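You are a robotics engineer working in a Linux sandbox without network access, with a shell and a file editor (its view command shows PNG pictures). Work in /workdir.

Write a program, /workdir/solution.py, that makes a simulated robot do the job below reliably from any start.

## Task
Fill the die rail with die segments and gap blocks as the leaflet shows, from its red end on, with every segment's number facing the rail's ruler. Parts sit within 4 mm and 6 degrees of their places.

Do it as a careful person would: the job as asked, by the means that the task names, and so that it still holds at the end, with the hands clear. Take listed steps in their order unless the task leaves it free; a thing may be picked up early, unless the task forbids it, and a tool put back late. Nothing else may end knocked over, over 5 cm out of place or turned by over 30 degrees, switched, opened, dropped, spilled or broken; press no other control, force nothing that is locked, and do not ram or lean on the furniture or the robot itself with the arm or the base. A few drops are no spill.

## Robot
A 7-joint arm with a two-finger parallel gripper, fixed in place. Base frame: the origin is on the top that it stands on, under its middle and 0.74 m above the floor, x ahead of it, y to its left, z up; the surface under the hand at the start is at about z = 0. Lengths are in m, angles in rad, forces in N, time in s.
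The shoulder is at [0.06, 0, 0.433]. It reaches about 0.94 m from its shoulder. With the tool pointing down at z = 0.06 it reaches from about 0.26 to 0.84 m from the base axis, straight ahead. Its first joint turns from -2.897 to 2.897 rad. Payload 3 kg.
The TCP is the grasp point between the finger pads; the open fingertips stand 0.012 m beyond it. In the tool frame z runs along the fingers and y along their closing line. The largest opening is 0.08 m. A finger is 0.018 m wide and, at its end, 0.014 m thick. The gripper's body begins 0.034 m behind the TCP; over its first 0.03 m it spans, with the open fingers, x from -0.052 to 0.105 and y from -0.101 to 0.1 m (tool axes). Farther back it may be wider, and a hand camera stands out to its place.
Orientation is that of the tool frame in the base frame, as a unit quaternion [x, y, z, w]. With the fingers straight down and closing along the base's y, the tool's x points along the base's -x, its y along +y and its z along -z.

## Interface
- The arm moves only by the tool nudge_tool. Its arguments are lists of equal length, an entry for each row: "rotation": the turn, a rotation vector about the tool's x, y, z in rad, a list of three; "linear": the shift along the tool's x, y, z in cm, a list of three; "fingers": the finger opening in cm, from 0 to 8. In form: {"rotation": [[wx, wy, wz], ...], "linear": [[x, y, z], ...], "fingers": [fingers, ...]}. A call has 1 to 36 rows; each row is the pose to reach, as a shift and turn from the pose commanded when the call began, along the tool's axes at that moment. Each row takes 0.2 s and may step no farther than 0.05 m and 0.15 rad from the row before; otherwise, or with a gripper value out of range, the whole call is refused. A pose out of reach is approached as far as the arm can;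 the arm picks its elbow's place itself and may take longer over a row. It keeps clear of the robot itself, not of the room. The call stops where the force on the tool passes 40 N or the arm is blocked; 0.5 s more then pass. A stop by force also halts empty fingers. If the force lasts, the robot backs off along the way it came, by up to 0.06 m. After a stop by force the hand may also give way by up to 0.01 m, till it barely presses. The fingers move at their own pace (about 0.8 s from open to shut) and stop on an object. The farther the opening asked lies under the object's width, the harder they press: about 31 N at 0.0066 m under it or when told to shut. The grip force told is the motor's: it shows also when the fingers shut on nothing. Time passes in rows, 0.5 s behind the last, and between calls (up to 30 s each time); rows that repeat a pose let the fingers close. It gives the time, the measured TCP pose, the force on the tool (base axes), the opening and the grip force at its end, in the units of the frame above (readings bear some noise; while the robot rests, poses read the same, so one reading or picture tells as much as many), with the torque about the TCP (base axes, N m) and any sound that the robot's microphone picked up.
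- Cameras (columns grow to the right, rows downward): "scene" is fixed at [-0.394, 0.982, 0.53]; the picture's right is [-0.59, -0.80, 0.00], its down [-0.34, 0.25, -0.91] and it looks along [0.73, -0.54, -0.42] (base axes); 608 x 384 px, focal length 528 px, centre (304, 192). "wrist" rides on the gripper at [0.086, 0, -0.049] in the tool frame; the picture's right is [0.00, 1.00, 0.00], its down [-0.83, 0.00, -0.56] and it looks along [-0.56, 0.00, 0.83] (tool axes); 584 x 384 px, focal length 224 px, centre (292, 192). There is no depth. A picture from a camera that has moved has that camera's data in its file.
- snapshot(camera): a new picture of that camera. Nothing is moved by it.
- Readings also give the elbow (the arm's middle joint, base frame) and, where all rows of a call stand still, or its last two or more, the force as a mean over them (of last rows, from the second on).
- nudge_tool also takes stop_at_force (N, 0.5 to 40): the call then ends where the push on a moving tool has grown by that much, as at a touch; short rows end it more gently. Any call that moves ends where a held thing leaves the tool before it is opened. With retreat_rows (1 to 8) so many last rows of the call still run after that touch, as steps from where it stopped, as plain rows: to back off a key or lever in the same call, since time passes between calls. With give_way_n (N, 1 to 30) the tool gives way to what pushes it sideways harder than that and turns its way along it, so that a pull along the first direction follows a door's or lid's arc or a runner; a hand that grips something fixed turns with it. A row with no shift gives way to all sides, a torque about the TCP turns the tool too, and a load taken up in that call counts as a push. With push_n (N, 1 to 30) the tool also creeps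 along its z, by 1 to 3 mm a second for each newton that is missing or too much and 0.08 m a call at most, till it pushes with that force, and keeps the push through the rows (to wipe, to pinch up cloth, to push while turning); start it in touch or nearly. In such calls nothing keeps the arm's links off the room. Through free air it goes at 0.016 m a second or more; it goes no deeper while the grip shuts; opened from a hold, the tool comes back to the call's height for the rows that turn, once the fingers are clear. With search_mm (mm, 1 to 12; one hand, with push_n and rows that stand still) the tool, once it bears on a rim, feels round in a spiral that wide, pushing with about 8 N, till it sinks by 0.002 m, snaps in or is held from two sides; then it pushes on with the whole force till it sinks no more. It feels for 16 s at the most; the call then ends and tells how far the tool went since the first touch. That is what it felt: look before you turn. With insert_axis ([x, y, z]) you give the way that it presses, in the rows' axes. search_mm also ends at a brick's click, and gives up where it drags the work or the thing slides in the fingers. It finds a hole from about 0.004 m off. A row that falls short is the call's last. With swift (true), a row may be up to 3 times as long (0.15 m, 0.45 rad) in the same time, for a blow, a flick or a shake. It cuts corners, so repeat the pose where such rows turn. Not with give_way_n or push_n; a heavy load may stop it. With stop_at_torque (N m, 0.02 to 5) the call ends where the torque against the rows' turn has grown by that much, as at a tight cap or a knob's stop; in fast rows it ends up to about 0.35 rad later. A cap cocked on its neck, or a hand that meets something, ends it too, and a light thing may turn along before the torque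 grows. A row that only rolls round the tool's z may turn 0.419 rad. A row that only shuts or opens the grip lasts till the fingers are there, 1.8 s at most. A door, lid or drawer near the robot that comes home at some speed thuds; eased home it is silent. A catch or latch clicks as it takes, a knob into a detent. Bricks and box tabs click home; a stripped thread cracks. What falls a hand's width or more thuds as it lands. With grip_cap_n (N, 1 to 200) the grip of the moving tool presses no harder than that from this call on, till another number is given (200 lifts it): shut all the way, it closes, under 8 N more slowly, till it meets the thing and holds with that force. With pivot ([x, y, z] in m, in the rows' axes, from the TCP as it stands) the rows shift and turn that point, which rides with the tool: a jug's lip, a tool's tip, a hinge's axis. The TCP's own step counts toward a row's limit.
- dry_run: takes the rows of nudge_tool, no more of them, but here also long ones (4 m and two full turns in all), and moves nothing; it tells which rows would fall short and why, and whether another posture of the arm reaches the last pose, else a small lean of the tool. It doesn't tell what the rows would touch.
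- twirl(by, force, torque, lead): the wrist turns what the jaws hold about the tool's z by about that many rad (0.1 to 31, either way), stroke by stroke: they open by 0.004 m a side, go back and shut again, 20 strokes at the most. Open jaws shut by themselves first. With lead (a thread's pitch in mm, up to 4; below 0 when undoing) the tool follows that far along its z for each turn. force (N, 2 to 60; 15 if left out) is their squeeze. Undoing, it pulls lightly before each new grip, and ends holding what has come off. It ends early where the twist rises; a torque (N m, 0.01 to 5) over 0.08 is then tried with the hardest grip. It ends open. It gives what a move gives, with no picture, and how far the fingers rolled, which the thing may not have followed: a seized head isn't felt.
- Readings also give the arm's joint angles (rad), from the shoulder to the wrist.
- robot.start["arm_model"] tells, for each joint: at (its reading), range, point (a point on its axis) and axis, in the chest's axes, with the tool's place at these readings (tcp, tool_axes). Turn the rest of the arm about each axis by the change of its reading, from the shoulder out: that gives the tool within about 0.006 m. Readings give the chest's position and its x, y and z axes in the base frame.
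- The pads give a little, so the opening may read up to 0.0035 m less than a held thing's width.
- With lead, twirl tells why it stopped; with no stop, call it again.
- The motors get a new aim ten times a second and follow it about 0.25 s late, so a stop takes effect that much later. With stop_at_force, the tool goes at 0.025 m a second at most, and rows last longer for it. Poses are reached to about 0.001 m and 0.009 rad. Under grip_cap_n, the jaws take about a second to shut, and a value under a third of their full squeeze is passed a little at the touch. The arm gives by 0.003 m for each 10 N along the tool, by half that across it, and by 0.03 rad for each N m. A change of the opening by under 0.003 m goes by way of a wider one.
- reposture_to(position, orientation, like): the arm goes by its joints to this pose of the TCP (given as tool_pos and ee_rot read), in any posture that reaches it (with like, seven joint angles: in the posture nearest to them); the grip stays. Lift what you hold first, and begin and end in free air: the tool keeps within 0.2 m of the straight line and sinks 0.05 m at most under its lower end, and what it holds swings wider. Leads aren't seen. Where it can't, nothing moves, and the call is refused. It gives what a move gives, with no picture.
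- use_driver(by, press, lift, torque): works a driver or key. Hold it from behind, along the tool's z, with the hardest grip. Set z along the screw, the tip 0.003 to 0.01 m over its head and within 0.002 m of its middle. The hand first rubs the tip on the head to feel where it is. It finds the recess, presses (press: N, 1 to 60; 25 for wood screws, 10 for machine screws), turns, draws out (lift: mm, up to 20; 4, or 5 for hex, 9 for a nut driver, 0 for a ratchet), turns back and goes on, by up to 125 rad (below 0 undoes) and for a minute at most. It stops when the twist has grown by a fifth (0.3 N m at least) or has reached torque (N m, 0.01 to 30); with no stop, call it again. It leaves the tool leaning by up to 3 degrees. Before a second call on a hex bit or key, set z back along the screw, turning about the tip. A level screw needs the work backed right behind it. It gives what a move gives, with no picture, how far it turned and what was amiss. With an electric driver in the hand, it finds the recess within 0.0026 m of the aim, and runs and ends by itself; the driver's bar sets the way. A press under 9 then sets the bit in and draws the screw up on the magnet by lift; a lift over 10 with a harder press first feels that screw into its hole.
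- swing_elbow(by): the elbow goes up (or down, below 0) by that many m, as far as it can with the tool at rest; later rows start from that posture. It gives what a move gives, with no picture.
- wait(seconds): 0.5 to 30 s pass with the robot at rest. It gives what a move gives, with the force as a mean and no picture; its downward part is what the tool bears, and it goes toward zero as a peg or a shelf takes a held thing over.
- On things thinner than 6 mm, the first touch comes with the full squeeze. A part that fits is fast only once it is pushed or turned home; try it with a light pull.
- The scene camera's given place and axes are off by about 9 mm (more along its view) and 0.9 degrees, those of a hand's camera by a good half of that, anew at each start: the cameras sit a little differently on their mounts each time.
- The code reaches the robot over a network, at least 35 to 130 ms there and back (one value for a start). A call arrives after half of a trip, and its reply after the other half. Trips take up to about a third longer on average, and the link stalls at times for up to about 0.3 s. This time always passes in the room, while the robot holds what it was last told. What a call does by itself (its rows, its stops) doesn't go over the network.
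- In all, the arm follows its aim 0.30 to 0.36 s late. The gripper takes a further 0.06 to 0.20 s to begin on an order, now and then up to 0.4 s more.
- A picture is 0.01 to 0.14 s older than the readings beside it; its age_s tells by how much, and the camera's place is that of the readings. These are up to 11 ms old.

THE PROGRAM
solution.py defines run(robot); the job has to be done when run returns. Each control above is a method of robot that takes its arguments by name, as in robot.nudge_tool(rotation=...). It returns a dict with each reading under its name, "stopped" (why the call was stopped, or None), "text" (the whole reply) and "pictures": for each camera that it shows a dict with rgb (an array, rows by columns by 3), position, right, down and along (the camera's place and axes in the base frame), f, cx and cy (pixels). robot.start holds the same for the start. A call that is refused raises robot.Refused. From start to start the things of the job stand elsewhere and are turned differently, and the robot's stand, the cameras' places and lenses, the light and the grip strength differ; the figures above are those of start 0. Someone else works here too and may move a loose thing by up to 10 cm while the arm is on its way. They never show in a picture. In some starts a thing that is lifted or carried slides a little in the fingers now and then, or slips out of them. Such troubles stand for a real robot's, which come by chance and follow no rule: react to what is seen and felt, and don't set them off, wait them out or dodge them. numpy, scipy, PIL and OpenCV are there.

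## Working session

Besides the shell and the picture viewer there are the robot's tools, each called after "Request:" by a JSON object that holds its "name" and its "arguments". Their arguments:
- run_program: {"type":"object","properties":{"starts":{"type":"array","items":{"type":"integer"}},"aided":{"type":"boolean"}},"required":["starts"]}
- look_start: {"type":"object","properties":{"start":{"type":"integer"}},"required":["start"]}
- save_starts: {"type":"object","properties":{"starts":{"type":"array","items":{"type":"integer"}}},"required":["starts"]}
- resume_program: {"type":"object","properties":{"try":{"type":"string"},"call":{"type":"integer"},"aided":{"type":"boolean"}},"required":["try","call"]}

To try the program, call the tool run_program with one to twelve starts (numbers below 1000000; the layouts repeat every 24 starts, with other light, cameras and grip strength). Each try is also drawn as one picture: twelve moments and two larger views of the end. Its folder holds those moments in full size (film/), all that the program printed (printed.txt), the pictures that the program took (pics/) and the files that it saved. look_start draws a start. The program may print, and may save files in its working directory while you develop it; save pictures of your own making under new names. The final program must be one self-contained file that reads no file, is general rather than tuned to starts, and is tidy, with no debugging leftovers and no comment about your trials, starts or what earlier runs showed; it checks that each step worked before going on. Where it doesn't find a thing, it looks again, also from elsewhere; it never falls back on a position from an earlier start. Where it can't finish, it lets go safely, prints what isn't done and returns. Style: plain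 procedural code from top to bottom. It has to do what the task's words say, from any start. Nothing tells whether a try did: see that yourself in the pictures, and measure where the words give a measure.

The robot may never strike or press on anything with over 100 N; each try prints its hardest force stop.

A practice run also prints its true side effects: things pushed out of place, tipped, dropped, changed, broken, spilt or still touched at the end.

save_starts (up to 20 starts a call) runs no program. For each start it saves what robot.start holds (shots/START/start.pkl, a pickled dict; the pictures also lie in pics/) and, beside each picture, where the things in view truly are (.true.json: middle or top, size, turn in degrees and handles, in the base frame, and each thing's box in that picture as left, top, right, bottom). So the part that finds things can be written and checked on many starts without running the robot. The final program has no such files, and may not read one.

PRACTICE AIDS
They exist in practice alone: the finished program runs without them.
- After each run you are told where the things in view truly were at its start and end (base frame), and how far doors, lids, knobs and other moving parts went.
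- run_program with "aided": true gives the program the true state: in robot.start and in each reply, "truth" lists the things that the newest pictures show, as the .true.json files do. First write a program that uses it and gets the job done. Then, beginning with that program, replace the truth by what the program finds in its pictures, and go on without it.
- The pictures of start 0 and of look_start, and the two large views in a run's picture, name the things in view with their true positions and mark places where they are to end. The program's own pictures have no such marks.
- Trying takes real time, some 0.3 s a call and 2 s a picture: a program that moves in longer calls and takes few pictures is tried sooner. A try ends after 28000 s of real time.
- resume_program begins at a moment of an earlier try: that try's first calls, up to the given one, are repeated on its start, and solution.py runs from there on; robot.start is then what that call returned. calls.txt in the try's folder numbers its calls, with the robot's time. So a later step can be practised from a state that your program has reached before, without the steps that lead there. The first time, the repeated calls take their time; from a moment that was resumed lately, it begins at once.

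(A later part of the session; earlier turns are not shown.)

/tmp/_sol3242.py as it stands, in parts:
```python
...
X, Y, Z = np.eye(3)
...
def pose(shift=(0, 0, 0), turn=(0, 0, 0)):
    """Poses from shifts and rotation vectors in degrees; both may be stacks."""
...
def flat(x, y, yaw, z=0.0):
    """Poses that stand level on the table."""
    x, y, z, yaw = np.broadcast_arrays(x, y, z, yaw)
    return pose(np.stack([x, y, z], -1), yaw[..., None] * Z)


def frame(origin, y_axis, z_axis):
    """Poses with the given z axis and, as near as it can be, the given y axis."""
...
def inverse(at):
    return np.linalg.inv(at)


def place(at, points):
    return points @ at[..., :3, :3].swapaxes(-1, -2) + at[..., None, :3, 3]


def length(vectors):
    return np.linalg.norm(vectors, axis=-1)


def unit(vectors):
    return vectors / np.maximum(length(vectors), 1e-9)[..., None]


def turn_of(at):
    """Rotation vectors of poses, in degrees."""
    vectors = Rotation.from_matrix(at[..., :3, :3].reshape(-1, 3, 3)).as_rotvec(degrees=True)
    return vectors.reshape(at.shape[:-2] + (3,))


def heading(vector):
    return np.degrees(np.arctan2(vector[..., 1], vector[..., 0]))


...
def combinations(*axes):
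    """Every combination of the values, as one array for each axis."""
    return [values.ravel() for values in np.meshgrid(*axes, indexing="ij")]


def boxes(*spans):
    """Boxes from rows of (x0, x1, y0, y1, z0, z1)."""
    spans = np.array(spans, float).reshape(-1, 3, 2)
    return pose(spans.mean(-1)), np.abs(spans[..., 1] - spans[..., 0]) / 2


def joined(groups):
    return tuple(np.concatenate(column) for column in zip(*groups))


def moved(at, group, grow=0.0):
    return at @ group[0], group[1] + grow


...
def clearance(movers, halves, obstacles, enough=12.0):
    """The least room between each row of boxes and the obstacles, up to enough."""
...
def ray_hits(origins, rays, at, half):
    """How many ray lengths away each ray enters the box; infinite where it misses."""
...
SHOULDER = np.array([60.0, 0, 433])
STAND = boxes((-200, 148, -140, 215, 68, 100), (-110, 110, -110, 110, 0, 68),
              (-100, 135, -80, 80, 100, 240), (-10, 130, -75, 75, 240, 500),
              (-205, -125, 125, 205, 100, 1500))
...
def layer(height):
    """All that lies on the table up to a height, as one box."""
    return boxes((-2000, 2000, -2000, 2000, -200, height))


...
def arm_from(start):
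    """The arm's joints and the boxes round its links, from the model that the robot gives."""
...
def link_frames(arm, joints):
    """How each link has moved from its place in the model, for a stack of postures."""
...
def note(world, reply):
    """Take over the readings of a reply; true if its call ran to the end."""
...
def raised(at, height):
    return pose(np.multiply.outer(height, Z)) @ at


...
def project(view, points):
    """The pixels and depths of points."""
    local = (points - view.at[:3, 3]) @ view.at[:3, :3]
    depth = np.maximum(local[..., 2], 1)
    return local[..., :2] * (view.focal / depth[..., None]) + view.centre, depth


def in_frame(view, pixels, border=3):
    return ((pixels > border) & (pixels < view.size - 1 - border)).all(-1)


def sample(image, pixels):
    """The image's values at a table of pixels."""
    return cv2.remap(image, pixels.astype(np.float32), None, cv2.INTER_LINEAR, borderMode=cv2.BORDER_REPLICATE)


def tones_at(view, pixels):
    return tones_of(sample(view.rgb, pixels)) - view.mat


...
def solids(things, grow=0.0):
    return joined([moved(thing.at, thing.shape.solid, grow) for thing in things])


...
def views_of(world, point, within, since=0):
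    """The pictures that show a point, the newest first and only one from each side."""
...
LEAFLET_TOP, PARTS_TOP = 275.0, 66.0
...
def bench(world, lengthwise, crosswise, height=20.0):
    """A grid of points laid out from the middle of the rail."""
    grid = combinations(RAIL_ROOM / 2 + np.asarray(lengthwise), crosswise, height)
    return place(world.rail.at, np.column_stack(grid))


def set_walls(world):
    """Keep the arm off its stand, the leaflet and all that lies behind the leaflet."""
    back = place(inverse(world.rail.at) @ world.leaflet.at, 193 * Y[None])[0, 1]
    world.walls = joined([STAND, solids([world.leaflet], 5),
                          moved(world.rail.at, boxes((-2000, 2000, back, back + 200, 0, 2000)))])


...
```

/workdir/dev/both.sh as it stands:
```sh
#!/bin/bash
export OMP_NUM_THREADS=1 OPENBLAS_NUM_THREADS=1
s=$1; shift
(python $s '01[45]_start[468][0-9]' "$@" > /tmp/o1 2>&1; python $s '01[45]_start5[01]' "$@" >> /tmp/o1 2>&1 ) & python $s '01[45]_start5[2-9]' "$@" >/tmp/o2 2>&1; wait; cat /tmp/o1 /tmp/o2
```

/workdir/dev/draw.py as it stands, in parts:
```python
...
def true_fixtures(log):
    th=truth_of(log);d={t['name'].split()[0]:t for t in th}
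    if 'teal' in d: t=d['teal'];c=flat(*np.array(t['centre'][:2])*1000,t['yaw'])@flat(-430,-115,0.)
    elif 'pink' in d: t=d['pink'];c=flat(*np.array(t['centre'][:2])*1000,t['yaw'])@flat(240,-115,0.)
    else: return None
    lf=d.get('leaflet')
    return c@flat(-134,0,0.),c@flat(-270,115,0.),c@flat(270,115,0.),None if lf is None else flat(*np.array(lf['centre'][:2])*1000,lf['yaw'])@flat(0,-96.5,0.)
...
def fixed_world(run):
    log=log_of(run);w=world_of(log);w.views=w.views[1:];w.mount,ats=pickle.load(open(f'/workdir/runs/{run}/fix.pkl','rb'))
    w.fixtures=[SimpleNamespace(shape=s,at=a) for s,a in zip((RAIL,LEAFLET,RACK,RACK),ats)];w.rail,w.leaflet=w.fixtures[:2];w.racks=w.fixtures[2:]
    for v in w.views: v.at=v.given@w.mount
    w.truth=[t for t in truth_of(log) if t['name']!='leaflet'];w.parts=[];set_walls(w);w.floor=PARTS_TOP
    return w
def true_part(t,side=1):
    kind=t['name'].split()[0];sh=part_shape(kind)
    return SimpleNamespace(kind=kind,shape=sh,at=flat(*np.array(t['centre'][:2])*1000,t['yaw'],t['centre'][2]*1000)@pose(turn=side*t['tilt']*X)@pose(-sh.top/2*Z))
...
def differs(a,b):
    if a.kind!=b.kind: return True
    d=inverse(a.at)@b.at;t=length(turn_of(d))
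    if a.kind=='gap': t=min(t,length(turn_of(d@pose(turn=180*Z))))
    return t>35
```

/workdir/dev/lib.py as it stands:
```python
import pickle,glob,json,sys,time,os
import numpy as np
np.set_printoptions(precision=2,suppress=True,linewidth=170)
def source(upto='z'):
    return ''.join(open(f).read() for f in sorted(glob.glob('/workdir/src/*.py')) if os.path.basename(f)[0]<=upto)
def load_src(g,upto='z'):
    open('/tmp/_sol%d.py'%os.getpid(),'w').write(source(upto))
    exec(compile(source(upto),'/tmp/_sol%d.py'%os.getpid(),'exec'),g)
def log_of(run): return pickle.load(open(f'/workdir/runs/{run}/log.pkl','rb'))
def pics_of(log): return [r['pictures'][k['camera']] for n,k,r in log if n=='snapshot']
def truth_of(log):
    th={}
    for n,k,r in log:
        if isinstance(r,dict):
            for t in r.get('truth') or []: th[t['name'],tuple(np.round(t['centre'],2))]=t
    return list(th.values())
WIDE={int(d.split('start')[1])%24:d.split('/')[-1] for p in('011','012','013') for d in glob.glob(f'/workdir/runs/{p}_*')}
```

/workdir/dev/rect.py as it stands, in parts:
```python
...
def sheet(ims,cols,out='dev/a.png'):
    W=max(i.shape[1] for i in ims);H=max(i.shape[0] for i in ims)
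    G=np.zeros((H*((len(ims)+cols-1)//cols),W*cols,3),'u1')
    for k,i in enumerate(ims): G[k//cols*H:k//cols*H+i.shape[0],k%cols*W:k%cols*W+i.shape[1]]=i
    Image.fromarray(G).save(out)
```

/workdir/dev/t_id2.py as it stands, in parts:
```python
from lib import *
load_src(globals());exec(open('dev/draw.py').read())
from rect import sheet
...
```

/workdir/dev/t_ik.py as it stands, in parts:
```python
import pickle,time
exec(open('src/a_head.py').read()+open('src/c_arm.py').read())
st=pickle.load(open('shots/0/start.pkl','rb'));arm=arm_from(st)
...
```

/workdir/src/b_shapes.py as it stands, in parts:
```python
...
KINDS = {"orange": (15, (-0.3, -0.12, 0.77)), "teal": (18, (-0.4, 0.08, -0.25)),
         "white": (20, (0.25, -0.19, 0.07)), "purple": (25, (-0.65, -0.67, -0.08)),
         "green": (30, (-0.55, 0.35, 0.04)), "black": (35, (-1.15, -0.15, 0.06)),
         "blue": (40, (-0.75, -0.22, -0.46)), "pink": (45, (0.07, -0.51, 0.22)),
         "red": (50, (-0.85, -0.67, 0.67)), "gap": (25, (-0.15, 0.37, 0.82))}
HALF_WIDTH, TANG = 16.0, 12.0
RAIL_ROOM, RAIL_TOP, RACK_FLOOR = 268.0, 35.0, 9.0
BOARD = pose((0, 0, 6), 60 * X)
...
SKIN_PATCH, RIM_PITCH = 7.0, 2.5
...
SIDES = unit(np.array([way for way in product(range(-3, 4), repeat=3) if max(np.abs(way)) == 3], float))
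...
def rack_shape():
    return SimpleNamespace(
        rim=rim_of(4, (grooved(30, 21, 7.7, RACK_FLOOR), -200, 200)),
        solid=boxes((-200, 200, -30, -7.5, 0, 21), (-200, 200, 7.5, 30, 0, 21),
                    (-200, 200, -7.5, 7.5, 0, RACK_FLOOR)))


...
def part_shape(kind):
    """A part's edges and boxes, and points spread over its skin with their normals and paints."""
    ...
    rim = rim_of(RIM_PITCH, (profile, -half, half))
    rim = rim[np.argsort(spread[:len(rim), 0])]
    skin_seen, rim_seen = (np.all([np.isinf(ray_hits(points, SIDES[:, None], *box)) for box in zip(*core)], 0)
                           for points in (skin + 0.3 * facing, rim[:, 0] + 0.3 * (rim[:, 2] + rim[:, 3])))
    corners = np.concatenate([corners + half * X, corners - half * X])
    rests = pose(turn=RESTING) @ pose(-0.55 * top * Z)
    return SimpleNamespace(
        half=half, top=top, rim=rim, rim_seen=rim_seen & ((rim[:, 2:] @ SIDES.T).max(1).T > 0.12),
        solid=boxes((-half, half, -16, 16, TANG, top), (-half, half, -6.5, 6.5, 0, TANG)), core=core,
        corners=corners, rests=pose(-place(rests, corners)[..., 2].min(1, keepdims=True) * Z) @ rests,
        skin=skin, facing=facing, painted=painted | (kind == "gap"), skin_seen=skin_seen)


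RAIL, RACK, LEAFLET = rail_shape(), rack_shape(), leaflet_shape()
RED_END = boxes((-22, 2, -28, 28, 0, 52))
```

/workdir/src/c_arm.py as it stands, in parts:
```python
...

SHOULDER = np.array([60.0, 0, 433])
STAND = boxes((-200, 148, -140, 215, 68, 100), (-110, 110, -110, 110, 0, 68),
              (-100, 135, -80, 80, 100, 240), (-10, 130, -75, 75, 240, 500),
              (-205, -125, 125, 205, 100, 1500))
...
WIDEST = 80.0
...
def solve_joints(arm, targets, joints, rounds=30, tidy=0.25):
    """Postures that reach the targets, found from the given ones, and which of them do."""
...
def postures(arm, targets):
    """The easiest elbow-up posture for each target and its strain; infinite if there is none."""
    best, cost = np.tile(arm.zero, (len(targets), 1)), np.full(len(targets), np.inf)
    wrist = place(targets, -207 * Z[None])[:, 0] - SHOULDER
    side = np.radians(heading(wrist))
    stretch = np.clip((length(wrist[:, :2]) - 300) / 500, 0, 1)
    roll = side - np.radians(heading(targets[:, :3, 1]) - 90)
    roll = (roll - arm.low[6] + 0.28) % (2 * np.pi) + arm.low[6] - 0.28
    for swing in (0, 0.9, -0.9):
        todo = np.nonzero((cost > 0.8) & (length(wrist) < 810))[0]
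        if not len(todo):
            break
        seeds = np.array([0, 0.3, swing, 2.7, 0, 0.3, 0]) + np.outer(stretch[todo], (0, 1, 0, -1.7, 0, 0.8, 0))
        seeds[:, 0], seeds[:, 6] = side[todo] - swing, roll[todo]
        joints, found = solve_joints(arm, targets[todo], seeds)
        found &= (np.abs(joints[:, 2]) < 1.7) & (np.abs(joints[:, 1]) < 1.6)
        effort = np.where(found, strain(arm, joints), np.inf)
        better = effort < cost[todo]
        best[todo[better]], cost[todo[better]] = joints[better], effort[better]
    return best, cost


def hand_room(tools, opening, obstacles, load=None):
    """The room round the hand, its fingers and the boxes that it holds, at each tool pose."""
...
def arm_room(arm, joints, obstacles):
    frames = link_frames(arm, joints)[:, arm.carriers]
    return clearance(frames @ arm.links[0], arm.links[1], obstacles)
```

```bash
cd /workdir; cat > src/g_parts.py <<'E'


# ---------------------------------------------------------------- loose parts

# Tones against the mat's, each as a mean and a spread.
MAT_TONE = (-0.2, 0, 0), (0.3, 0.022, 0.016)
STEEL_TONE = (0.05, -0.24, 0.065), (0.45, 0.03, 0.025)
MIRROR_TONE = (-0.45, -0.085, 0.03), (0.28, 0.045, 0.02)
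RACK_TONE = (0.9, -0.22, 0.07), (0.22, 0.02, 0.02)
RAIL_TONE = (-0.2, -0.28, 0.03), (0.35, 0.022, 0.02)
SHADE_TONE = (-1.4, -0.05, 0), (0.4, 0.08, 0.05)
TOP_LIGHT = 0.85
PATCH = 70


def likeness(tones, mean, spread):
    offsets = (tones - np.float32(mean)) / np.float32(spread)
    return np.exp(-0.5 * np.einsum("...i,...i", offsets, offsets)) / np.float32(np.prod(spread))


def paint_likeness(tones, kind, light):
    """How like a kind's paint the tones are, be it pure or blurred with the steel round it."""
    paint, grey = np.array(KINDS[kind][1]) + light * X, np.array(STEEL_TONE[0])
    hue = 0.03 + 0.1 * length((paint - grey)[1:])
    pale = paint + (0, 0.4, 0.4) * (grey - paint)
    return 300 * hue ** 2 * (2 * likeness(tones, paint, (0.3, hue, hue)) + likeness(tones, pale, (0.3, hue, hue)))


def evidence(world, view, pixels, known):
    """How much better than the bare bench a part explains a table of pixels.

    There is a layer for a part's sides and one for its top: first for steel, then for each
    paint. With them comes the depth from which on the known things hide the rest."""
    eye, tones = view.at[:3, 3], tones_at(view, pixels)
    rays = np.insert((pixels - view.centre) / view.focal, 2, 1, -1) @ view.at[:3, :3].T
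    groups = [layer(0), solids(world.racks, 1), solids([world.rail], 1),
              joined([STAND, view.fingers, solids(known + [world.leaflet], 2), moved(world.rail.at, RED_END)])]
    depths = np.array([np.min([ray_hits(eye, rays, *box) for box in zip(*group)], 0) for group in groups])
    behind, depth = depths.argmin(0), np.minimum(depths.min(0), 1e4)
    mat, steel, mirror, rack = (likeness(tones, *tone) for tone in (MAT_TONE, STEEL_TONE, MIRROR_TONE, RACK_TONE))
    on_rack = rack + steel * np.where(eye[2] + depth * rays[..., 2] > 21.9, 0.1, 1)
    on_rail = likeness(tones, *RAIL_TONE) + likeness(tones, *SHADE_TONE) + steel
    bare = mat + np.choose(behind, [0.1 * mirror, on_rack + 0.3 * mirror, on_rail + 0.3 * mirror, 0])
    layers = [(steel + mirror + mat) / 2, steel + 0.2 * rack]
    layers += [paint_likeness(tones, kind, light) + 0.01 * steel for kind in KINDS for light in (0, TOP_LIGHT)]
    usable = (behind < 3) & in_frame(view, pixels, 0)
    return np.float32((np.log((np.array(layers) + 10) / (bare + 10)) - 0.3) * usable), depth


def patch_of(world, view, spot, known):
    """The evidence and the run of the edges in the piece of a picture round a spot."""
    middle, depth = project(view, spot)
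    pitch = max(view.focal / depth, 0.7)
    steps = np.arange(-PATCH, PATCH + 1) * pitch
    pixels = middle + np.stack(np.meshgrid(steps, steps), -1)
    layers, depths = evidence(world, view, pixels, known)
    down, right = np.gradient(np.log(sample(view.rgb, pixels) + 20), axis=(0, 1))
    slope = right + 1j * down
    run = -(slope ** 2).mean(-1) / ((np.abs(slope) ** 2).mean(-1) + 1e-3) * (layers[0] != 0)
    lens = np.diag([view.focal / pitch, view.focal / pitch, 1])
    lens[:2, 2] = (view.centre - middle) / pitch + PATCH + 0.5
    return SimpleNamespace(eye=view.at[:3, 3], lens=lens @ inverse(view.at)[:3], weight=min(200 / depth, 1.3),
                           layers=layers.reshape(len(layers), -1), run=run.ravel(), depths=depths.ravel())


def cells_of(patch, ats, points):
    """Where a part's points fall in a patch, as cells and as complex numbers, and which are in sight."""
    lenses = np.float32(patch.lens @ ats).swapaxes(0, 1)
    across, down, depth = lenses @ np.float32(np.insert(points, 3, 1, 1).T)
    across, down = np.clip(across / depth, 0, 2 * PATCH), np.clip(down / depth, 0, 2 * PATCH)
    cells = down.astype(np.int32) * (2 * PATCH + 1) + across.astype(np.int32)
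    return cells, across + 1j * down, depth < patch.depths[cells] + 4


def match(kind, ats, patches, count):
    """The evidence for a part at each of the poses, from so many points of its skin and its rim."""
    shape = part_shape(kind)
    facing, rim = np.float32(shape.facing[:count]), shape.rim[:count]
    layer_of = shape.painted[:count] * (2 + 2 * list(KINDS).index(kind)) + (ats[:, 2, :3] @ facing.T > 0.5)
    total = np.zeros(len(ats))
    for patch in patches:
        toward = np.float32(np.einsum("nij,ni->nj", ats[:, :3, :3], unit(patch.eye - middle_of(ats))))
        side = (toward @ np.float32(SIDES.T)).argmax(1)
        cells, _, seen = cells_of(patch, ats, shape.skin[:count])
        area = np.maximum(toward @ facing.T, 0) * (seen & shape.skin_seen[side, :count])
        colours = (area * patch.layers[layer_of, cells]).mean(1) * len(shape.skin) * SKIN_PATCH
        cells, where, seen = cells_of(patch, ats, rim[:, 0])
        way = np.conj(cells_of(patch, ats, rim[:, 0] + rim[:, 1])[1] - where)
        along = (way * way * patch.run[cells]).real / (np.abs(way) + 1e-6) - 0.1 * np.abs(way)
        lines = (along * (seen & shape.rim_seen[side, :count])).mean(1) * len(shape.rim) * RIM_PITCH
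        total += patch.weight * (colours + 15 * lines)
    return total / sum(patch.weight for patch in patches) / 1000


def middle_of(at):
    """The middle of a part's body."""
    return place(at, 22 * Z[None])[..., 0, :]


def resting_poses(world, kind, spot):
    """Groups of poses in which a part may rest near a spot: on the mat, on a fixture or in its groove."""
    yaw, dx, dy = combinations(np.arange(0, 360, 20.0), (-8, 0, 8), (-8, 0, 8))
    levels, slotted = [0], []
    for fixture, top in [(world.rail, RAIL_TOP)] + [(rack, RACK_TOP) for rack in world.racks]:
        if clearance(flat(*spot[:2], 0.0, top)[None, None], np.zeros(3), solids([fixture]))[0] < 8:
            along, turn = combinations(np.arange(-16, 17, 4.0), (0.0, 180))
            slotted.append(fixture.at @ flat(place(inverse(fixture.at), spot[None])[0, 0] + along, 0, turn, top - TANG))
            levels.append(top)
    return slotted + [flat(spot[0] + dx, spot[1] + dy, yaw, level) @ rest
                      for level in levels for rest in part_shape(kind).rests]


def improved(parts, patches, steps, count):
    """The parts after shifts and turns on the table that raise their evidence, the best first."""
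    moves = np.concatenate([np.zeros((1, 3)), np.eye(3), -np.eye(3)]) * (1, 1, 2)
    better = []
    for kind in dict.fromkeys(part.kind for part in parts):
        ats = np.array([part.at for part in parts if part.kind == kind])
        for step in steps:
            middles = pose(middle_of(ats))[:, None]
            tried = middles @ flat(*(moves * step).T) @ inverse(middles) @ ats[:, None]
            scores = match(kind, tried.reshape(-1, 4, 4), patches, count).reshape(len(ats), -1)
            ats = tried[np.arange(len(ats)), scores.argmax(1)]
        better += [new_part(kind, at, score) for at, score in zip(ats, scores.max(1))]
    return sorted(better, key=lambda part: -part.score)


def new_part(kind, at, score=0.0):
    return SimpleNamespace(kind=kind, shape=part_shape(kind), at=at, score=score)


def guesses(world, spot, patches):
    """Parts that may lie at a spot, the likeliest first."""
    parts = []
    for kind in KINDS:
        for ats in resting_poses(world, kind, spot):
            scores = match(kind, ats, patches, 50)
            parts += [new_part(kind, ats[index], scores[index]) for index in np.argsort(-scores)[:4]]
    parts = improved(sorted(parts, key=lambda part: -part.score)[:130], patches, (4, 3, 2), 120)[:20]
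    parts += [new_part(kind, part.at @ turn) for part in parts[:2] for kind in KINDS
              for turn in pose(turn=[0 * Z, 180 * Z]) if (kind == "gap") == (part.kind == "gap")]
    return improved(improved(parts, patches, (3, 2, 1.5), 250)[:14], patches, (1.2, 0.8, 0.6), 700)


def unexplained(world, views, points):
    """How strongly the pictures show an unknown part over each point of a grid on the bench."""
    points = points[:, None] + np.outer((14, 29, 41), Z)
    total, weights = np.zeros((2,) + points.shape[:2])
    for view in views:
        pixels, depth = project(view, points)
        seen = in_frame(view, pixels).all(1) & (unit(view.at[:3, 3] - points[:, 1])[:, 2] > 0.45)
        if seen.any():
            layers, limit = evidence(world, view, pixels[seen], world.parts)
            weight = (depth[seen] < limit) * np.minimum(300 / depth[seen], 1.3) ** 2
            total[seen] += np.clip(layers[1:].max(0), -3, 3) * weight
            weights[seen] += weight
    return total / (weights + 0.3)
E
sed -i 's/RAIL_ROOM, RAIL_TOP, RACK_FLOOR = 268.0, 35.0, 9.0/RAIL_ROOM, RAIL_TOP, RACK_TOP = 268.0, 35.0, 21.0/; s/grooved(30, 21, 7.7, RACK_FLOOR)/grooved(30, RACK_TOP, 7.7, RACK_TOP - TANG)/; s/(-200, 200, -30, -7.5, 0, 21), (-200, 200, 7.5, 30, 0, 21)/(-200, 200, -30, -7.5, 0, RACK_TOP), (-200, 200, 7.5, 30, 0, RACK_TOP)/; s/0, RACK_FLOOR)))/0, RACK_TOP - TANG)))/' src/b_shapes.py
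cat > dev/t_id.py <<'E'
from lib import *
load_src(globals());exec(open('dev/draw.py').read())
for a in sys.argv[3:]: exec(a)
rng=np.random.default_rng(1)
for d in sorted(glob.glob('runs/'+sys.argv[1])):
    w=fixed_world(d[5:]);out=[];t0=time.time()
    for t in w.truth:
        c=np.array(t['centre'])*1000;spot=c+np.r_[rng.normal(0,5,2),0]
        V=views_of(w,c,260)
        V=sorted(V,key=lambda v:length(v.at[:3,3]-c))[:int(sys.argv[2])]
        if len(V)<2: continue
        P=[patch_of(w,v,spot,[]) for v in V]
        G=guesses(w,spot,P);g=G[0];r=next((x for x in G if differs(x,g)),None)
        cands=[true_part(t,s) for s in (1,-1)]
        ok=any(not differs(x,g) for x in cands);cen=place(g.at,g.shape.top/2*Z[None])[0]
        m=(g.score-r.score)/g.score if r else 1
        if not ok or m<0.08 or length(cen-c)>2: print(d[-2:],t['name'][:6],round(t['tilt']),len(V),'OK ' if ok else 'BAD',g.kind,'err %.1f'%length(cen-c),'score %.1f'%g.score,'margin %.2f'%m,r and r.kind,r and round(length(turn_of(inverse(g.at)@r.at))),'true %.2f'%(improved(cands,P,(1,.7,.5),700)[0].score/g.score))
        out.append(g.score)
    print(d[5:],np.array(out).round(1),'%.1f s each'%((time.time()-t0)/len(out)))
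E
dev/both.sh dev/t_id.py 2
cat > dev/t_carve.py <<'E'
from lib import *
load_src(globals());exec(open('dev/draw.py').read())
from rect import sheet
ims=[]
for d in sorted(glob.glob('runs/01[45]_*')):
    w=fixed_world(d[5:]);n=int(open(d+'/out.txt').readlines()[-1].split()[0]) if os.path.exists(d+'/out.txt') else 12
    xs,ys=np.arange(-540,541,6.),np.arange(-200,381,6.);t=time.time()
    G=bench(w,xs,ys,0.);u=unexplained(w,w.views[:n],G).reshape(len(xs),len(ys),3)
    u=cv2.blur(u,(3,3)).max(-1)
    im=cv2.cvtColor(cv2.resize(np.clip(u.T[::-1]*40+128,0,255).astype('u1'),None,fx=3,fy=3,interpolation=0),cv2.COLOR_GRAY2RGB);vals=[];rest=u.copy()
    for tt in w.truth:
        p=place(inverse(w.rail.at),np.array([tt['centre']])*1000)[0];i,j=(p[0]-134+540)/6,(p[1]+200)/6
        cv2.circle(im,(int(i*3+1),int((len(ys)-1-j)*3+1)),14,(255,0,0),1);i,j=int(round(i)),int(round(j));vals.append(u[i-2:i+3,j-2:j+3].max());rest[max(i-7,0):i+8,max(j-7,0):j+8]=-3
    print(d[5:],n,np.array(vals).round(1),'rest %.1f'%rest.max(),'%.1fs'%(time.time()-t));ims.append(im)
sheet(ims,3)
E
python dev/t_carve.py
```

```text
014_start48 [12.6  6.6  5.4 10.2  4.4  7.4  6.7  6.   8.8  9.5  3.6] 0.8 s each
49 green  90 2 OK  green err 0.8 score 7.3 margin 0.07 green 180 true 1.01
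015_start49 [10.3  6.1  7.1 11.4  4.9  7.3  7.4  7.7 11.3  6.2  3.6] 0.8 s each
015_start65 [12.6  5.6  6.4  9.9  5.1  7.8  6.8  7.4  8.1  7.1  3.1] 0.7 s each
015_start69 [11.4  5.2  6.6 12.3  5.6  7.1  6.4  7.3  5.7  9.9  2.7] 0.7 s each
82 orange 90 2 OK  orange err 1.1 score 3.1 margin 0.05 orange 179 true 1.01
015_start82 [11.9  6.6  7.7 10.8  3.1  6.5  6.5  7.2  8.8  6.   3.2] 0.8 s each
50 purple 0 2 BAD white err 2.6 score 5.1 margin 0.03 teal 0 true 1.33
014_start50 [11.9  5.8  6.8  9.4  3.7  8.4  7.5  5.1  7.8 10.   3. ] 1.0 s each
015_start51 [12.2  6.4  6.4  9.8  4.5  6.   6.7  9.8  4.1  7.9] 0.8 s each
015_start52 [13.8  6.6  6.7 13.2  4.3  7.4  6.8  6.9  8.3  8.2  2.8] 0.8 s each
53 white  0 2 OK  white err 1.4 score 6.0 margin 0.07 white 179 true 1.01
015_start53 [13.8  6.   6.6  9.6  4.3  8.7  7.2  6.5  9.5  6.5  2.7] 0.8 s each
015_start54 [14.4  6.1  6.   8.9  4.7  7.   6.8  5.9  7.6  2.   7.7] 0.7 s each
55 white  0 2 OK  white err 0.8 score 4.9 margin 0.03 white 180 true 0.98
015_start55 [13.   4.9  7.   8.8  4.4  8.   6.9  7.8  9.6  8.7  2.2] 0.9 s each
56 white  90 2 BAD white err 1.7 score 7.2 margin 0.07 white 180 true 0.93
015_start56 [11.6  7.2  6.6 10.8  4.9  8.1  6.3  6.6  8.5  6.3  3. ] 0.9 s each
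015_start57 [11.6  6.1  6.6  9.7  4.1  7.8  6.7  6.3  9.3  7.9  3. ] 1.0 s each
59 black  0 2 OK  black err 0.6 score 7.8 margin 0.06 black 178 true 1.05
015_start59 [13.   5.6  7.5 10.3  3.6  8.5  6.2  7.4  7.8  8.7  3.7] 0.7 s each
014_start48 22 [2.8 2.9 2.9 2.7 2.3 2.8 2.9 2.9 2.9 2.3 1.4] rest 2.3 2.0s
014_start50 19 [2.8 2.9 2.8 2.9 2.1 2.7 2.8 2.8 2.8 2.5 1.3] rest 0.9 1.7s
015_start49 14 [2.9 2.8 2.8 2.9 2.4 2.8 2.8 2.9 2.8 2.3 1.3] rest 1.7 1.6s
015_start51 15 [2.8 2.9 2.8 2.7 2.6 2.8 2.7 2.9 2.8 1.3 2.2] rest 1.0 1.5s
015_start52 13 [2.9 2.8 2.8 2.7 2.5 2.4 2.7 2.9 2.9 2.  1.4] rest 2.2 1.0s
015_start53 13 [2.7 2.7 2.9 2.9 2.3 2.8 2.6 2.5 2.8 2.2 1. ] rest 1.3 1.3s
015_start54 13 [2.9 2.6 2.9 2.7 2.7 2.6 2.9 2.7 2.5 1.3 2.2] rest 2.4 1.3s
015_start55 15 [2.8 2.8 2.7 2.8 2.7 2.6 2.8 2.8 2.8 2.1 1.2] rest 1.7 1.8s
015_start56 13 [2.8 2.8 2.7 2.9 2.  2.3 2.9 2.8 2.9 2.3 1.4] rest 1.8 1.9s
015_start57 14 [2.8 2.4 2.8 2.7 2.4 2.8 2.9 2.9 2.8 1.8 1. ] rest 1.9 1.8s
015_start59 13 [2.8 2.7 2.9 2.8 2.5 2.9 2.9 2.7 2.7 1.8 1.3] rest 2.0 1.1s
015_start65 11 [2.9 2.6 2.7 2.8 2.6 2.7 2.8 2.9 2.9 2.1 1.5] rest 2.2 0.9s
015_start69 13 [2.9 2.8 2.9 2.7 2.6 2.7 2.7 2.9 2.8 2.1 1.6] rest 1.3 1.3s
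015_start82 12 [2.7 2.6 2.9 2.9 2.3 2.6 2.6 2.4 2.7 2.4 1.4] rest 2.2 1.2s
```

View /workdir/dev/a.png

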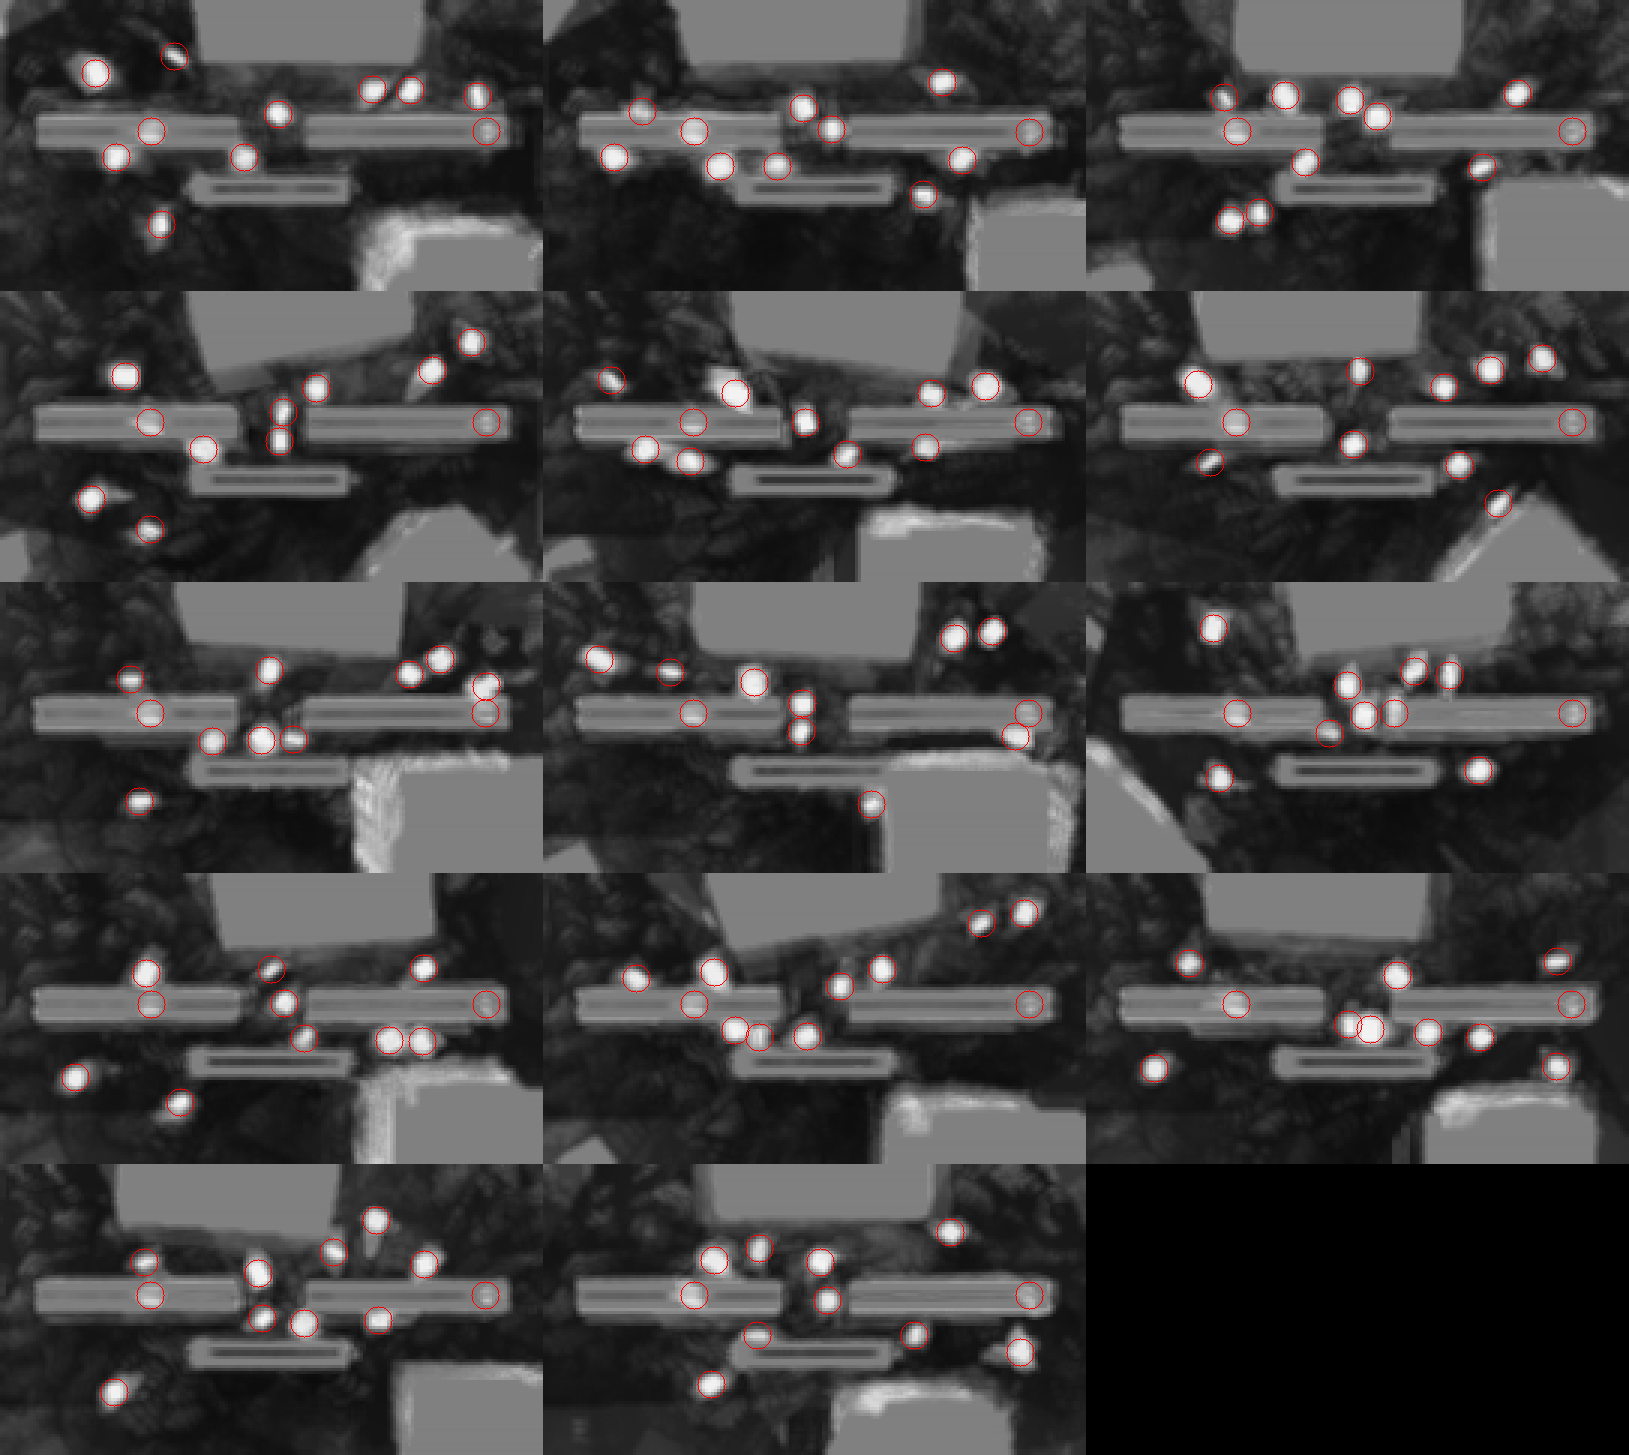

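```bash
cd /workdir; python - <<'E'
import sys;sys.path.insert(0,'dev')
from lib import *
load_src(globals());exec(open('dev/draw.py').read())
log=log_of(WIDE[0]);arm=arm_from(log[0][2])
print(arm.points,arm.axes,arm.low,arm.high,arm.zero,arm.tool,sep='\n')
for q4 in (0.47,0.55,0.7):
    q=np.zeros((1,7));q[0,3]=q4;F=link_frames(arm,q)[0];print(q4,length(place(F[4],arm.points[5:6])[0]-SHOULDER))
print(place(inverse(arm.tool),arm.points[4:]))
E
```

```text
[[ 59.8  -0.1 433. ]
 [ 59.8  -0.1 433. ]
 [ 77.3   5.1 748.5]
 [156.   29.3 743.7]
 [433.6 114.6 479.2]
 [433.6 114.6 479.2]
 [517.7 140.5 372.2]]
[[ 0.    0.    1.  ]
 [-0.29  0.96  0.  ]
 [ 0.06  0.02  1.  ]
 [-0.29  0.96  0.  ]
 [ 0.56  0.17 -0.81]
 [-0.29  0.96  0.  ]
 [ 0.    0.   -1.  ]]
[-2.86 -1.73 -2.86  0.1  -2.86 -0.58 -3.65]
[2.86 1.73 2.86 3.04 2.86 3.12 2.08]
[ 0.29  0.06  0.01  2.46 -0.    0.62  0.3 ]
[[ -1.    0.    0.  517.7]
 [  0.    1.    0.  140.5]
 [  0.    0.   -1.  272.2]
 [  0.    0.    0.    1. ]]
0.47 719.3346059755013
0.55 718.7143445920648
0.7 714.4809493536849
[[  84.09  -25.93 -207.  ]
 [  84.09  -25.93 -207.  ]
 [   0.      0.   -100.  ]]
```

```bash
cd /workdir; python - <<'E'
s=open('src/c_arm.py').read()
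s=s.replace('''    for swing in (0, 0.9, -0.9):
        todo = np.nonzero((cost > 0.8) & (length(wrist) < 810))[0]''','''    axial = (wrist * targets[:, :3, 2]).sum(1)
    in_reach = np.hypot(axial, length(np.cross(wrist, targets[:, :3, 2])) - WRIST_OFFSET) < ARM_LENGTH
    for swing in (0, 0.9, -0.9):
        todo = np.nonzero((cost > 0.8) & in_reach)[0]''')
s=s.replace("place(targets, -207 * Z[None])","place(targets, -WRIST_BACK * Z[None])")
s=s.replace("SHOULDER = np.array([60.0, 0, 433])\n","SHOULDER = np.array([60.0, 0, 433])\nARM_LENGTH, WRIST_OFFSET, WRIST_BACK = 718.0, 88.0, 207.0\n")
open('src/c_arm.py','w').write(s)
s=open('src/b_shapes.py').read()
s=s.replace('''        solid=boxes((-half, half, -16, 16, TANG, top), (-half, half, -6.5, 6.5, 0, TANG)), core=core,
''','''        solid=boxes((-half, half, -16, 16, TANG, top), (-half, half, -6.5, 6.5, 0, TANG)),
        jaws=boxes((-half, half, -16, 16, TANG, min(top, 39)), (-half, half, -16, 16, TANG, top),
                   (-half, half, -6.5, 6.5, 0, top)), weight_at=0.55 * top * Z,
''')
open('src/b_shapes.py','w').write(s)
E
cat > src/i_plan.py <<'E'


# ---------------------------------------------------------------- planning

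PAD_POINTS = np.column_stack(combinations(np.arange(-7.5, 8, 3), 0, np.arange(-9.0, 11, 2.75)))
SLACKS = np.array([7.0, 14, 28])
LEAD = 4.0


def obstacles_to(world, part):
    others = [other for other in world.parts if other is not part]
    return joined([world.walls, layer(0), solids([world.rail] + world.racks + others)])


def grips_on(part):
    """Ways to grip a part as it lies, the cheapest first.

    Gives the tool's poses, the part's poses in the shut hand, the widths and the costs."""
    flip, skew, tilt, aside, height = combinations((0.0, 180), (0.0, -12, 12, -25, 25), np.arange(-60, 61, 10.0),
                                                   (0.0, -3, 3, -7, 7, -12, 12, -18, 18), np.arange(-3, 19, 3.0))
    groups = []
    for axis, (middle, half) in enumerate(zip(*part.shape.jaws)):
        across = part.at[:3, axis]
        if abs(across[2]) < 0.35:
            level = frame((part.at @ middle)[:3, 3], across, across * across[2] - Z)
            centred = level @ flat(0, 0, flip) @ pose(np.column_stack([aside, 0 * aside, -height]))
            leaning = pose(turn=np.outer(tilt, Y))
            holds = inverse(centred @ leaning) @ part.at
            touching = (np.abs(place(inverse(holds @ middle), PAD_POINTS)) < half).all(-1)
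            share = touching.mean(1)
            centre = touching @ PAD_POINTS / np.maximum(touching.sum(1), 1)[:, None]
            lever = (place(holds, part.shape.weight_at[None])[:, 0] - centre) * (1, 0, 0.4)
            cost = (4 * np.maximum(0.8 - share, 0) + length(lever) * part.shape.half / 200
                    + (tilt / 50) ** 2 + np.abs(skew) / 8 + (axis == 2))
            columns = centred @ flat(0, 0, skew) @ leaning, holds, 2 * half[axis] + 0 * cost, cost
            groups.append([column[share > 0.27] for column in columns])
    columns = joined(groups)
    return [column[np.argsort(columns[-1])] for column in columns]


def tightness(room):
    """What it costs to have little room; infinite where there is too little."""
    return np.where(room > 1.5, 0.35 * np.maximum(5 - room, 0), np.inf)


def way_out(world, tool, joints, opening, load, obstacles):
    """A posture above all parts from which a straight move leads to a low pose; None if there is none."""
    for way in (Z, unit(Z - tool[:3, 2]), -tool[:3, 2]):
        path = pose(np.outer(np.arange(0, 250, 5), way)) @ tool
        path = path[:np.argmax(hand_room(path, opening, layer(PARTS_TOP), load) > 11) + 1]
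        hand, held = hand_room(path, opening, obstacles), clearance(path[:, None] @ load[0], load[1], obstacles)
        if hand.min() > 1.5 and held.min() > min(held[0], 1.5) - 0.5:
            postures_on_it, found = solve_joints(world.arm, path, np.tile(joints, (len(path), 1)), 10, 0)
            if found.all() and arm_room(world.arm, postures_on_it, obstacles).min() > 3:
                return postures_on_it[-1]
    return None


def slot_pose(world, start, kind):
    """Where a part sits in the rail if it begins so far from the red end."""
    return world.rail.at @ pose((start + KINDS[kind][0] / 2, 0, RAIL_TOP - TANG))


def free_spots(world, obstacles):
    """Spots on the mat with room all round, at an easy reach and near the rail."""
    spots = bench(world, np.arange(-400, 401, 25), np.arange(-230, 231, 23), 30)
    room = clearance(pose(spots)[:, None], np.array([0, 0, 25]), obstacles, 85)
    cost = (np.abs(length(spots[:, :2]) - 480) / 150 + length(spots - bench(world, 0, 0)) / 300
            + (85 - room) / 15)
    chosen = []
    for spot in spots[np.argsort(cost)]:
        if len(chosen) < 4 and all(length(spot - other) > 60 for other in chosen):
            chosen.append(spot)
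    return np.array(chosen)


def landings(world, part, slot):
    """Groups of poses in which a part may be let go, with what each group costs."""
    groups = []
    if slot is not None:
        turns = flat(0, 0, np.array([0.0, 180] if part.kind == "gap" else [0.0]))
        groups += [SimpleNamespace(ats=raised(slot @ turn, np.array([drop])), cost=drop / 6, slot=slot, drop=drop)
                   for drop in (0.0, 4.0, 7.0) for turn in turns]
    others = [other for other in world.parts if other is not part]
    spots = free_spots(world, joined([world.walls, solids([world.rail] + world.racks + others)]))
    index, yaw = combinations(np.arange(len(spots)), np.arange(0, 360, 30.0))
    for rest, cost in zip(part.shape.rests, (2.5, 7, 7, None, None, None, 8, 8)):
        if cost:
            groups.append(SimpleNamespace(ats=flat(*spots[index, :2].T, yaw) @ rest, cost=cost + 2 * part.moves,
                                          slot=None, drop=0.0))
    return groups


def landing_costs(landing, holds, widths, obstacles):
    """What each hold costs where the part is let go, as far as that is the same for all of the group."""
    tools = landing.ats[0] @ inverse(holds)
    cost = (np.degrees(np.arccos(np.clip(-tools[:, 2, 2], -1, 1))) / 60) ** 2 + landing.cost
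    cost[tools[:, 2, 2] > -0.3] = np.inf
    checks = [(SLACKS[0], layer(0))] if landing.slot is None else [(-1, obstacles), (SLACKS[0], obstacles)]
    for slack, things in checks:
        left = np.isfinite(cost)
        cost[left] += tightness(hand_room(tools[left], widths[left] + slack, things) + 0.5)
    return cost


def plan_landing(world, landing, hold, width, obstacles):
    """The pose of a group at which the arm best lets go of a part; None if it can at none."""
    tools = landing.ats @ inverse(hold)
    joints, cost = postures(world.arm, tools)
    cost += np.arange(len(tools)) / 100
    if landing.slot is None:
        cost += tightness(hand_room(tools, width + SLACKS[1], obstacles) - 5)
        cost += np.abs((heading(landing.ats[:, :3, 0]) - heading(world.rail.at[:3, 0]) + 180) % 360 - 180) / 300
    for best in np.argsort(cost)[:3]:
        if np.isfinite(cost[best]):
            above = way_out(world, tools[best], joints[best], width + SLACKS[0],
                            moved(hold, world.carried.solid), obstacles)
            if above is not None:
                return SimpleNamespace(at=landing.ats[best], above=above, slot=landing.slot, drop=landing.drop,
                                       cost=cost[best])
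    return None


def plan_pick(world, part, slot):
    """The best grip from which a part can go into its slot, or else to a better place; None if there is none."""
    obstacles = obstacles_to(world, part)
    around = joined([obstacles, solids([part])])
    groups, best = landings(world, part, slot), SimpleNamespace(cost=np.inf)
    world.carried = part.shape
    grips = grips_on(part)
    for first in range(0, len(grips[0]), 500):
        tools, holds, widths, cost = (column[first:first + 500] for column in grips)
        if cost[0] + groups[0].cost > best.cost - 0.3:
            break
        openings = np.minimum(widths + SLACKS[:, None], WIDEST)
        rooms = np.array([hand_room(tools, opening, around) for opening in openings])
        openings = openings[np.minimum(rooms, 6).argmax(0), np.arange(len(tools))]
        cost = cost + tightness(rooms.max(0))
        left = np.nonzero(np.isfinite(cost))[0]
        for landing in groups:
            left = left[cost[left] + landing.cost < best.cost] if landing.slot is None else left
            totals = cost[left] + landing_costs(landing, holds[left], widths[left], obstacles)
            order = np.argsort(totals)[:(totals < best.cost - 0.2).sum()]
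            joints, effort = postures(world.arm, tools[left[order[:60]]])
            for rank in np.argsort(totals[order[:60]] + effort)[:5]:
                index, total = left[order[rank]], totals[order[rank]] + effort[rank]
                if total < best.cost - 0.1:
                    load = moved(inverse(tools[index]) @ part.at, part.shape.solid)
                    above = way_out(world, tools[index], joints[rank], openings[index], load, obstacles)
                    end = None if above is None else plan_landing(world, landing, holds[index], widths[index], obstacles)
                    if end and total + end.cost < best.cost:
                        best = SimpleNamespace(cost=total + end.cost, grip=inverse(part.at) @ tools[index],
                                               hold=holds[index], width=widths[index], opening=openings[index],
                                               above=above, landing=end)
    return best if np.isfinite(best.cost) else None
E
sed -i 's/return SimpleNamespace(kind=kind, shape=part_shape(kind), at=at, score=score)/return SimpleNamespace(kind=kind, shape=part_shape(kind), at=at, score=score, moves=0)/' src/g_parts.py
cat > dev/t_plan.py <<'E'
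from lib import *
load_src(globals());exec(open('dev/draw.py').read())
ORDER='red white gap blue orange green gap purple black'.split()
def true_world(k,rng):
    log=log_of(WIDE[k]);tr=true_fixtures(log);w=SimpleNamespace(arm=arm_from(log[0][2]),held=None,opening=80.,floor=PARTS_TOP)
    if tr is None or tr[3] is None: return None
    w.rail=SimpleNamespace(shape=RAIL,at=tr[0]);w.racks=[SimpleNamespace(shape=RACK,at=a) for a in tr[1:3]];w.leaflet=SimpleNamespace(shape=LEAFLET,at=tr[3]);set_walls(w)
    w.parts=[]
    for t in truth_of(log):
        if t['name']=='leaflet': continue
        p=true_part(t,rng.choice([-1,1]));
        if all(length(p.at[:3,3]-q.at[:3,3])>1 and (p.kind!=q.kind or p.kind=='gap') for q in w.parts): w.parts.append(new_part(p.kind,p.at))
    note(w,log[0][2]);return w
def describe(part,pl):
    T=part.at@pl.grip;ax='XYZ'[np.abs(pl.hold[1,:3]).argmax()];sk=length(turn_of(pl.grip@pl.hold))
    return '%s%.0f%s%s%s c%.1f'%(ax,np.degrees(np.arccos(-T[2,2])),' skew%.0f'%sk if sk>1 else '',' op%.0f'%(pl.opening-pl.width) if pl.opening-pl.width<10 else '',('>rail'+(' drop%.0f'%pl.landing.drop if pl.landing.drop else '')) if pl.landing.slot is not None else ('>up' if pl.landing.at[2,2]>.9 else '>lie'),pl.cost)
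if __name__=='__main__':
  for k in eval(sys.argv[1]):
    rng=np.random.default_rng(k);w=true_world(k,rng)
    if w is None: print(k,'no truth');continue
    start=0;done=[];out=[];t0=time.time()
    for kind in ORDER:
        c=[p for p in w.parts if p.kind==kind and not any(p is d for d in done)]
        if not c: out.append(kind+' missing');start+=KINDS[kind][0];continue
        part=c[0];slot=slot_pose(w,start,kind);steps=[]
        for _ in range(4):
            pl=plan_pick(w,part,slot)
            if pl is None: steps.append('NONE');break
            steps.append(describe(part,pl));part.at=pl.landing.at;part.moves+=1
            if pl.landing.slot is not None: break
        part.at=slot;done.append(part);start+=KINDS[kind][0]
        if len(steps)>1 or 'NONE' in steps or pl.cost>1.8: out.append(kind+': '+', '.join(steps))
    print(k,'%.0fs'%(time.time()-t0),' | '.join(out),flush=True)
E
export OMP_NUM_THREADS=1 OPENBLAS_NUM_THREADS=1; (timeout 550 python dev/t_plan.py 'range(0,12)' > /tmp/o1 2>&1 & timeout 550 python dev/t_plan.py 'range(12,24)' >/tmp/o2 2>&1; wait; cat /tmp/o1 /tmp/o2)
```

```text
0 54s red: Y30>rail c3.4 | white: X30 skew12>up c7.0, Y0>rail c0.5 | gap: X10>up c3.4, Y10 skew12>rail c4.0 | blue: X0>rail drop7 c2.8 | orange: Y10 op7>rail c2.7
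1 95s white: Y30>up c3.7, Y0>rail c0.5 | green: Z0 skew25>lie c13.0, X30>up c8.0, Y0>rail c1.1 | black: X20 op7>lie c8.6, X0>lie c9.3, X0>lie c11.3, X0>lie c13.3
2 47s white: Y20>rail c2.8 | gap: X20 op7>up c5.8, Y10>rail drop7 c2.2 | orange: X10>up c4.5, Y0>rail c1.3 | green: Y10>rail c1.9 | black: X10>up c3.5, Y0>rail c1.0
3 18s white: Y0 op7>rail c1.9
4 215s white: X0 op7>up c3.5, Y0>rail c0.6 | gap: Z0 op7>lie c10.1, X0>lie c9.3, X0>lie c11.3, X0>lie c13.3 | blue: X0>lie c8.0, X0>lie c9.3, X0>lie c11.3, X0>lie c13.3 | orange: X10>up c2.9, Y0>rail c1.4 | green: Y20>up c3.9, Y0>rail c0.4 | gap: Y10>rail c1.9 | purple: Y30>rail c2.5 | black: Y0>up c2.7, X0>up c4.6, Y10>rail drop7 c5.0
5 91s red: X0>lie c7.5, X30>rail drop7 c5.4 | white: Y50 op7>up c8.1, Y10>rail c0.9 | gap: Y10 op7>rail c2.9 | purple: X0>up c2.7, Y0>rail c1.0 | black: Y30>rail c2.5
12 87s orange: X0>up c2.7, Y0>rail c1.3 | gap: Y10 skew12>rail c4.0 | black: X0>lie c7.4, X0>lie c9.3, X0>lie c11.3, X0>lie c13.3
13 58s gap: X0>lie c7.3, X0>lie c9.3, X0>lie c11.3, X0>lie c13.3
14 52s red: X30 skew12>rail drop7 c7.4 | gap: X10>up c3.6, Y10 skew12>rail c4.0 | orange: Y0>rail c1.9 | green: Y0 op7>rail c2.2 | gap: X0>up c2.9, Y10 skew12>rail c4.8
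15 54s red: X0>up c2.9, Y10>rail c0.8 | white: X30>up c5.9, Y0>rail c0.6 | gap: Y10 op7>rail c1.9 | blue: X0>lie c7.3, X50>rail drop7 c7.3 | orange: X0>up c2.5, Y0>rail c1.3
16 33s gap: X10>up c3.8, Y10 skew12>rail c4.2
17 127s red: Z0 skew12>lie c13.6, X30 skew12>rail drop7 c6.8 | green: Y40>up c4.4, Y0>rail c0.3 | gap: X20>lie c9.7, X0>lie c9.3, X0>lie c11.3, X0>lie c13.3 | black: X10 op7>up c4.0, Y10>rail c1.5
18 19s gap: Y10>rail drop7 c1.9
```

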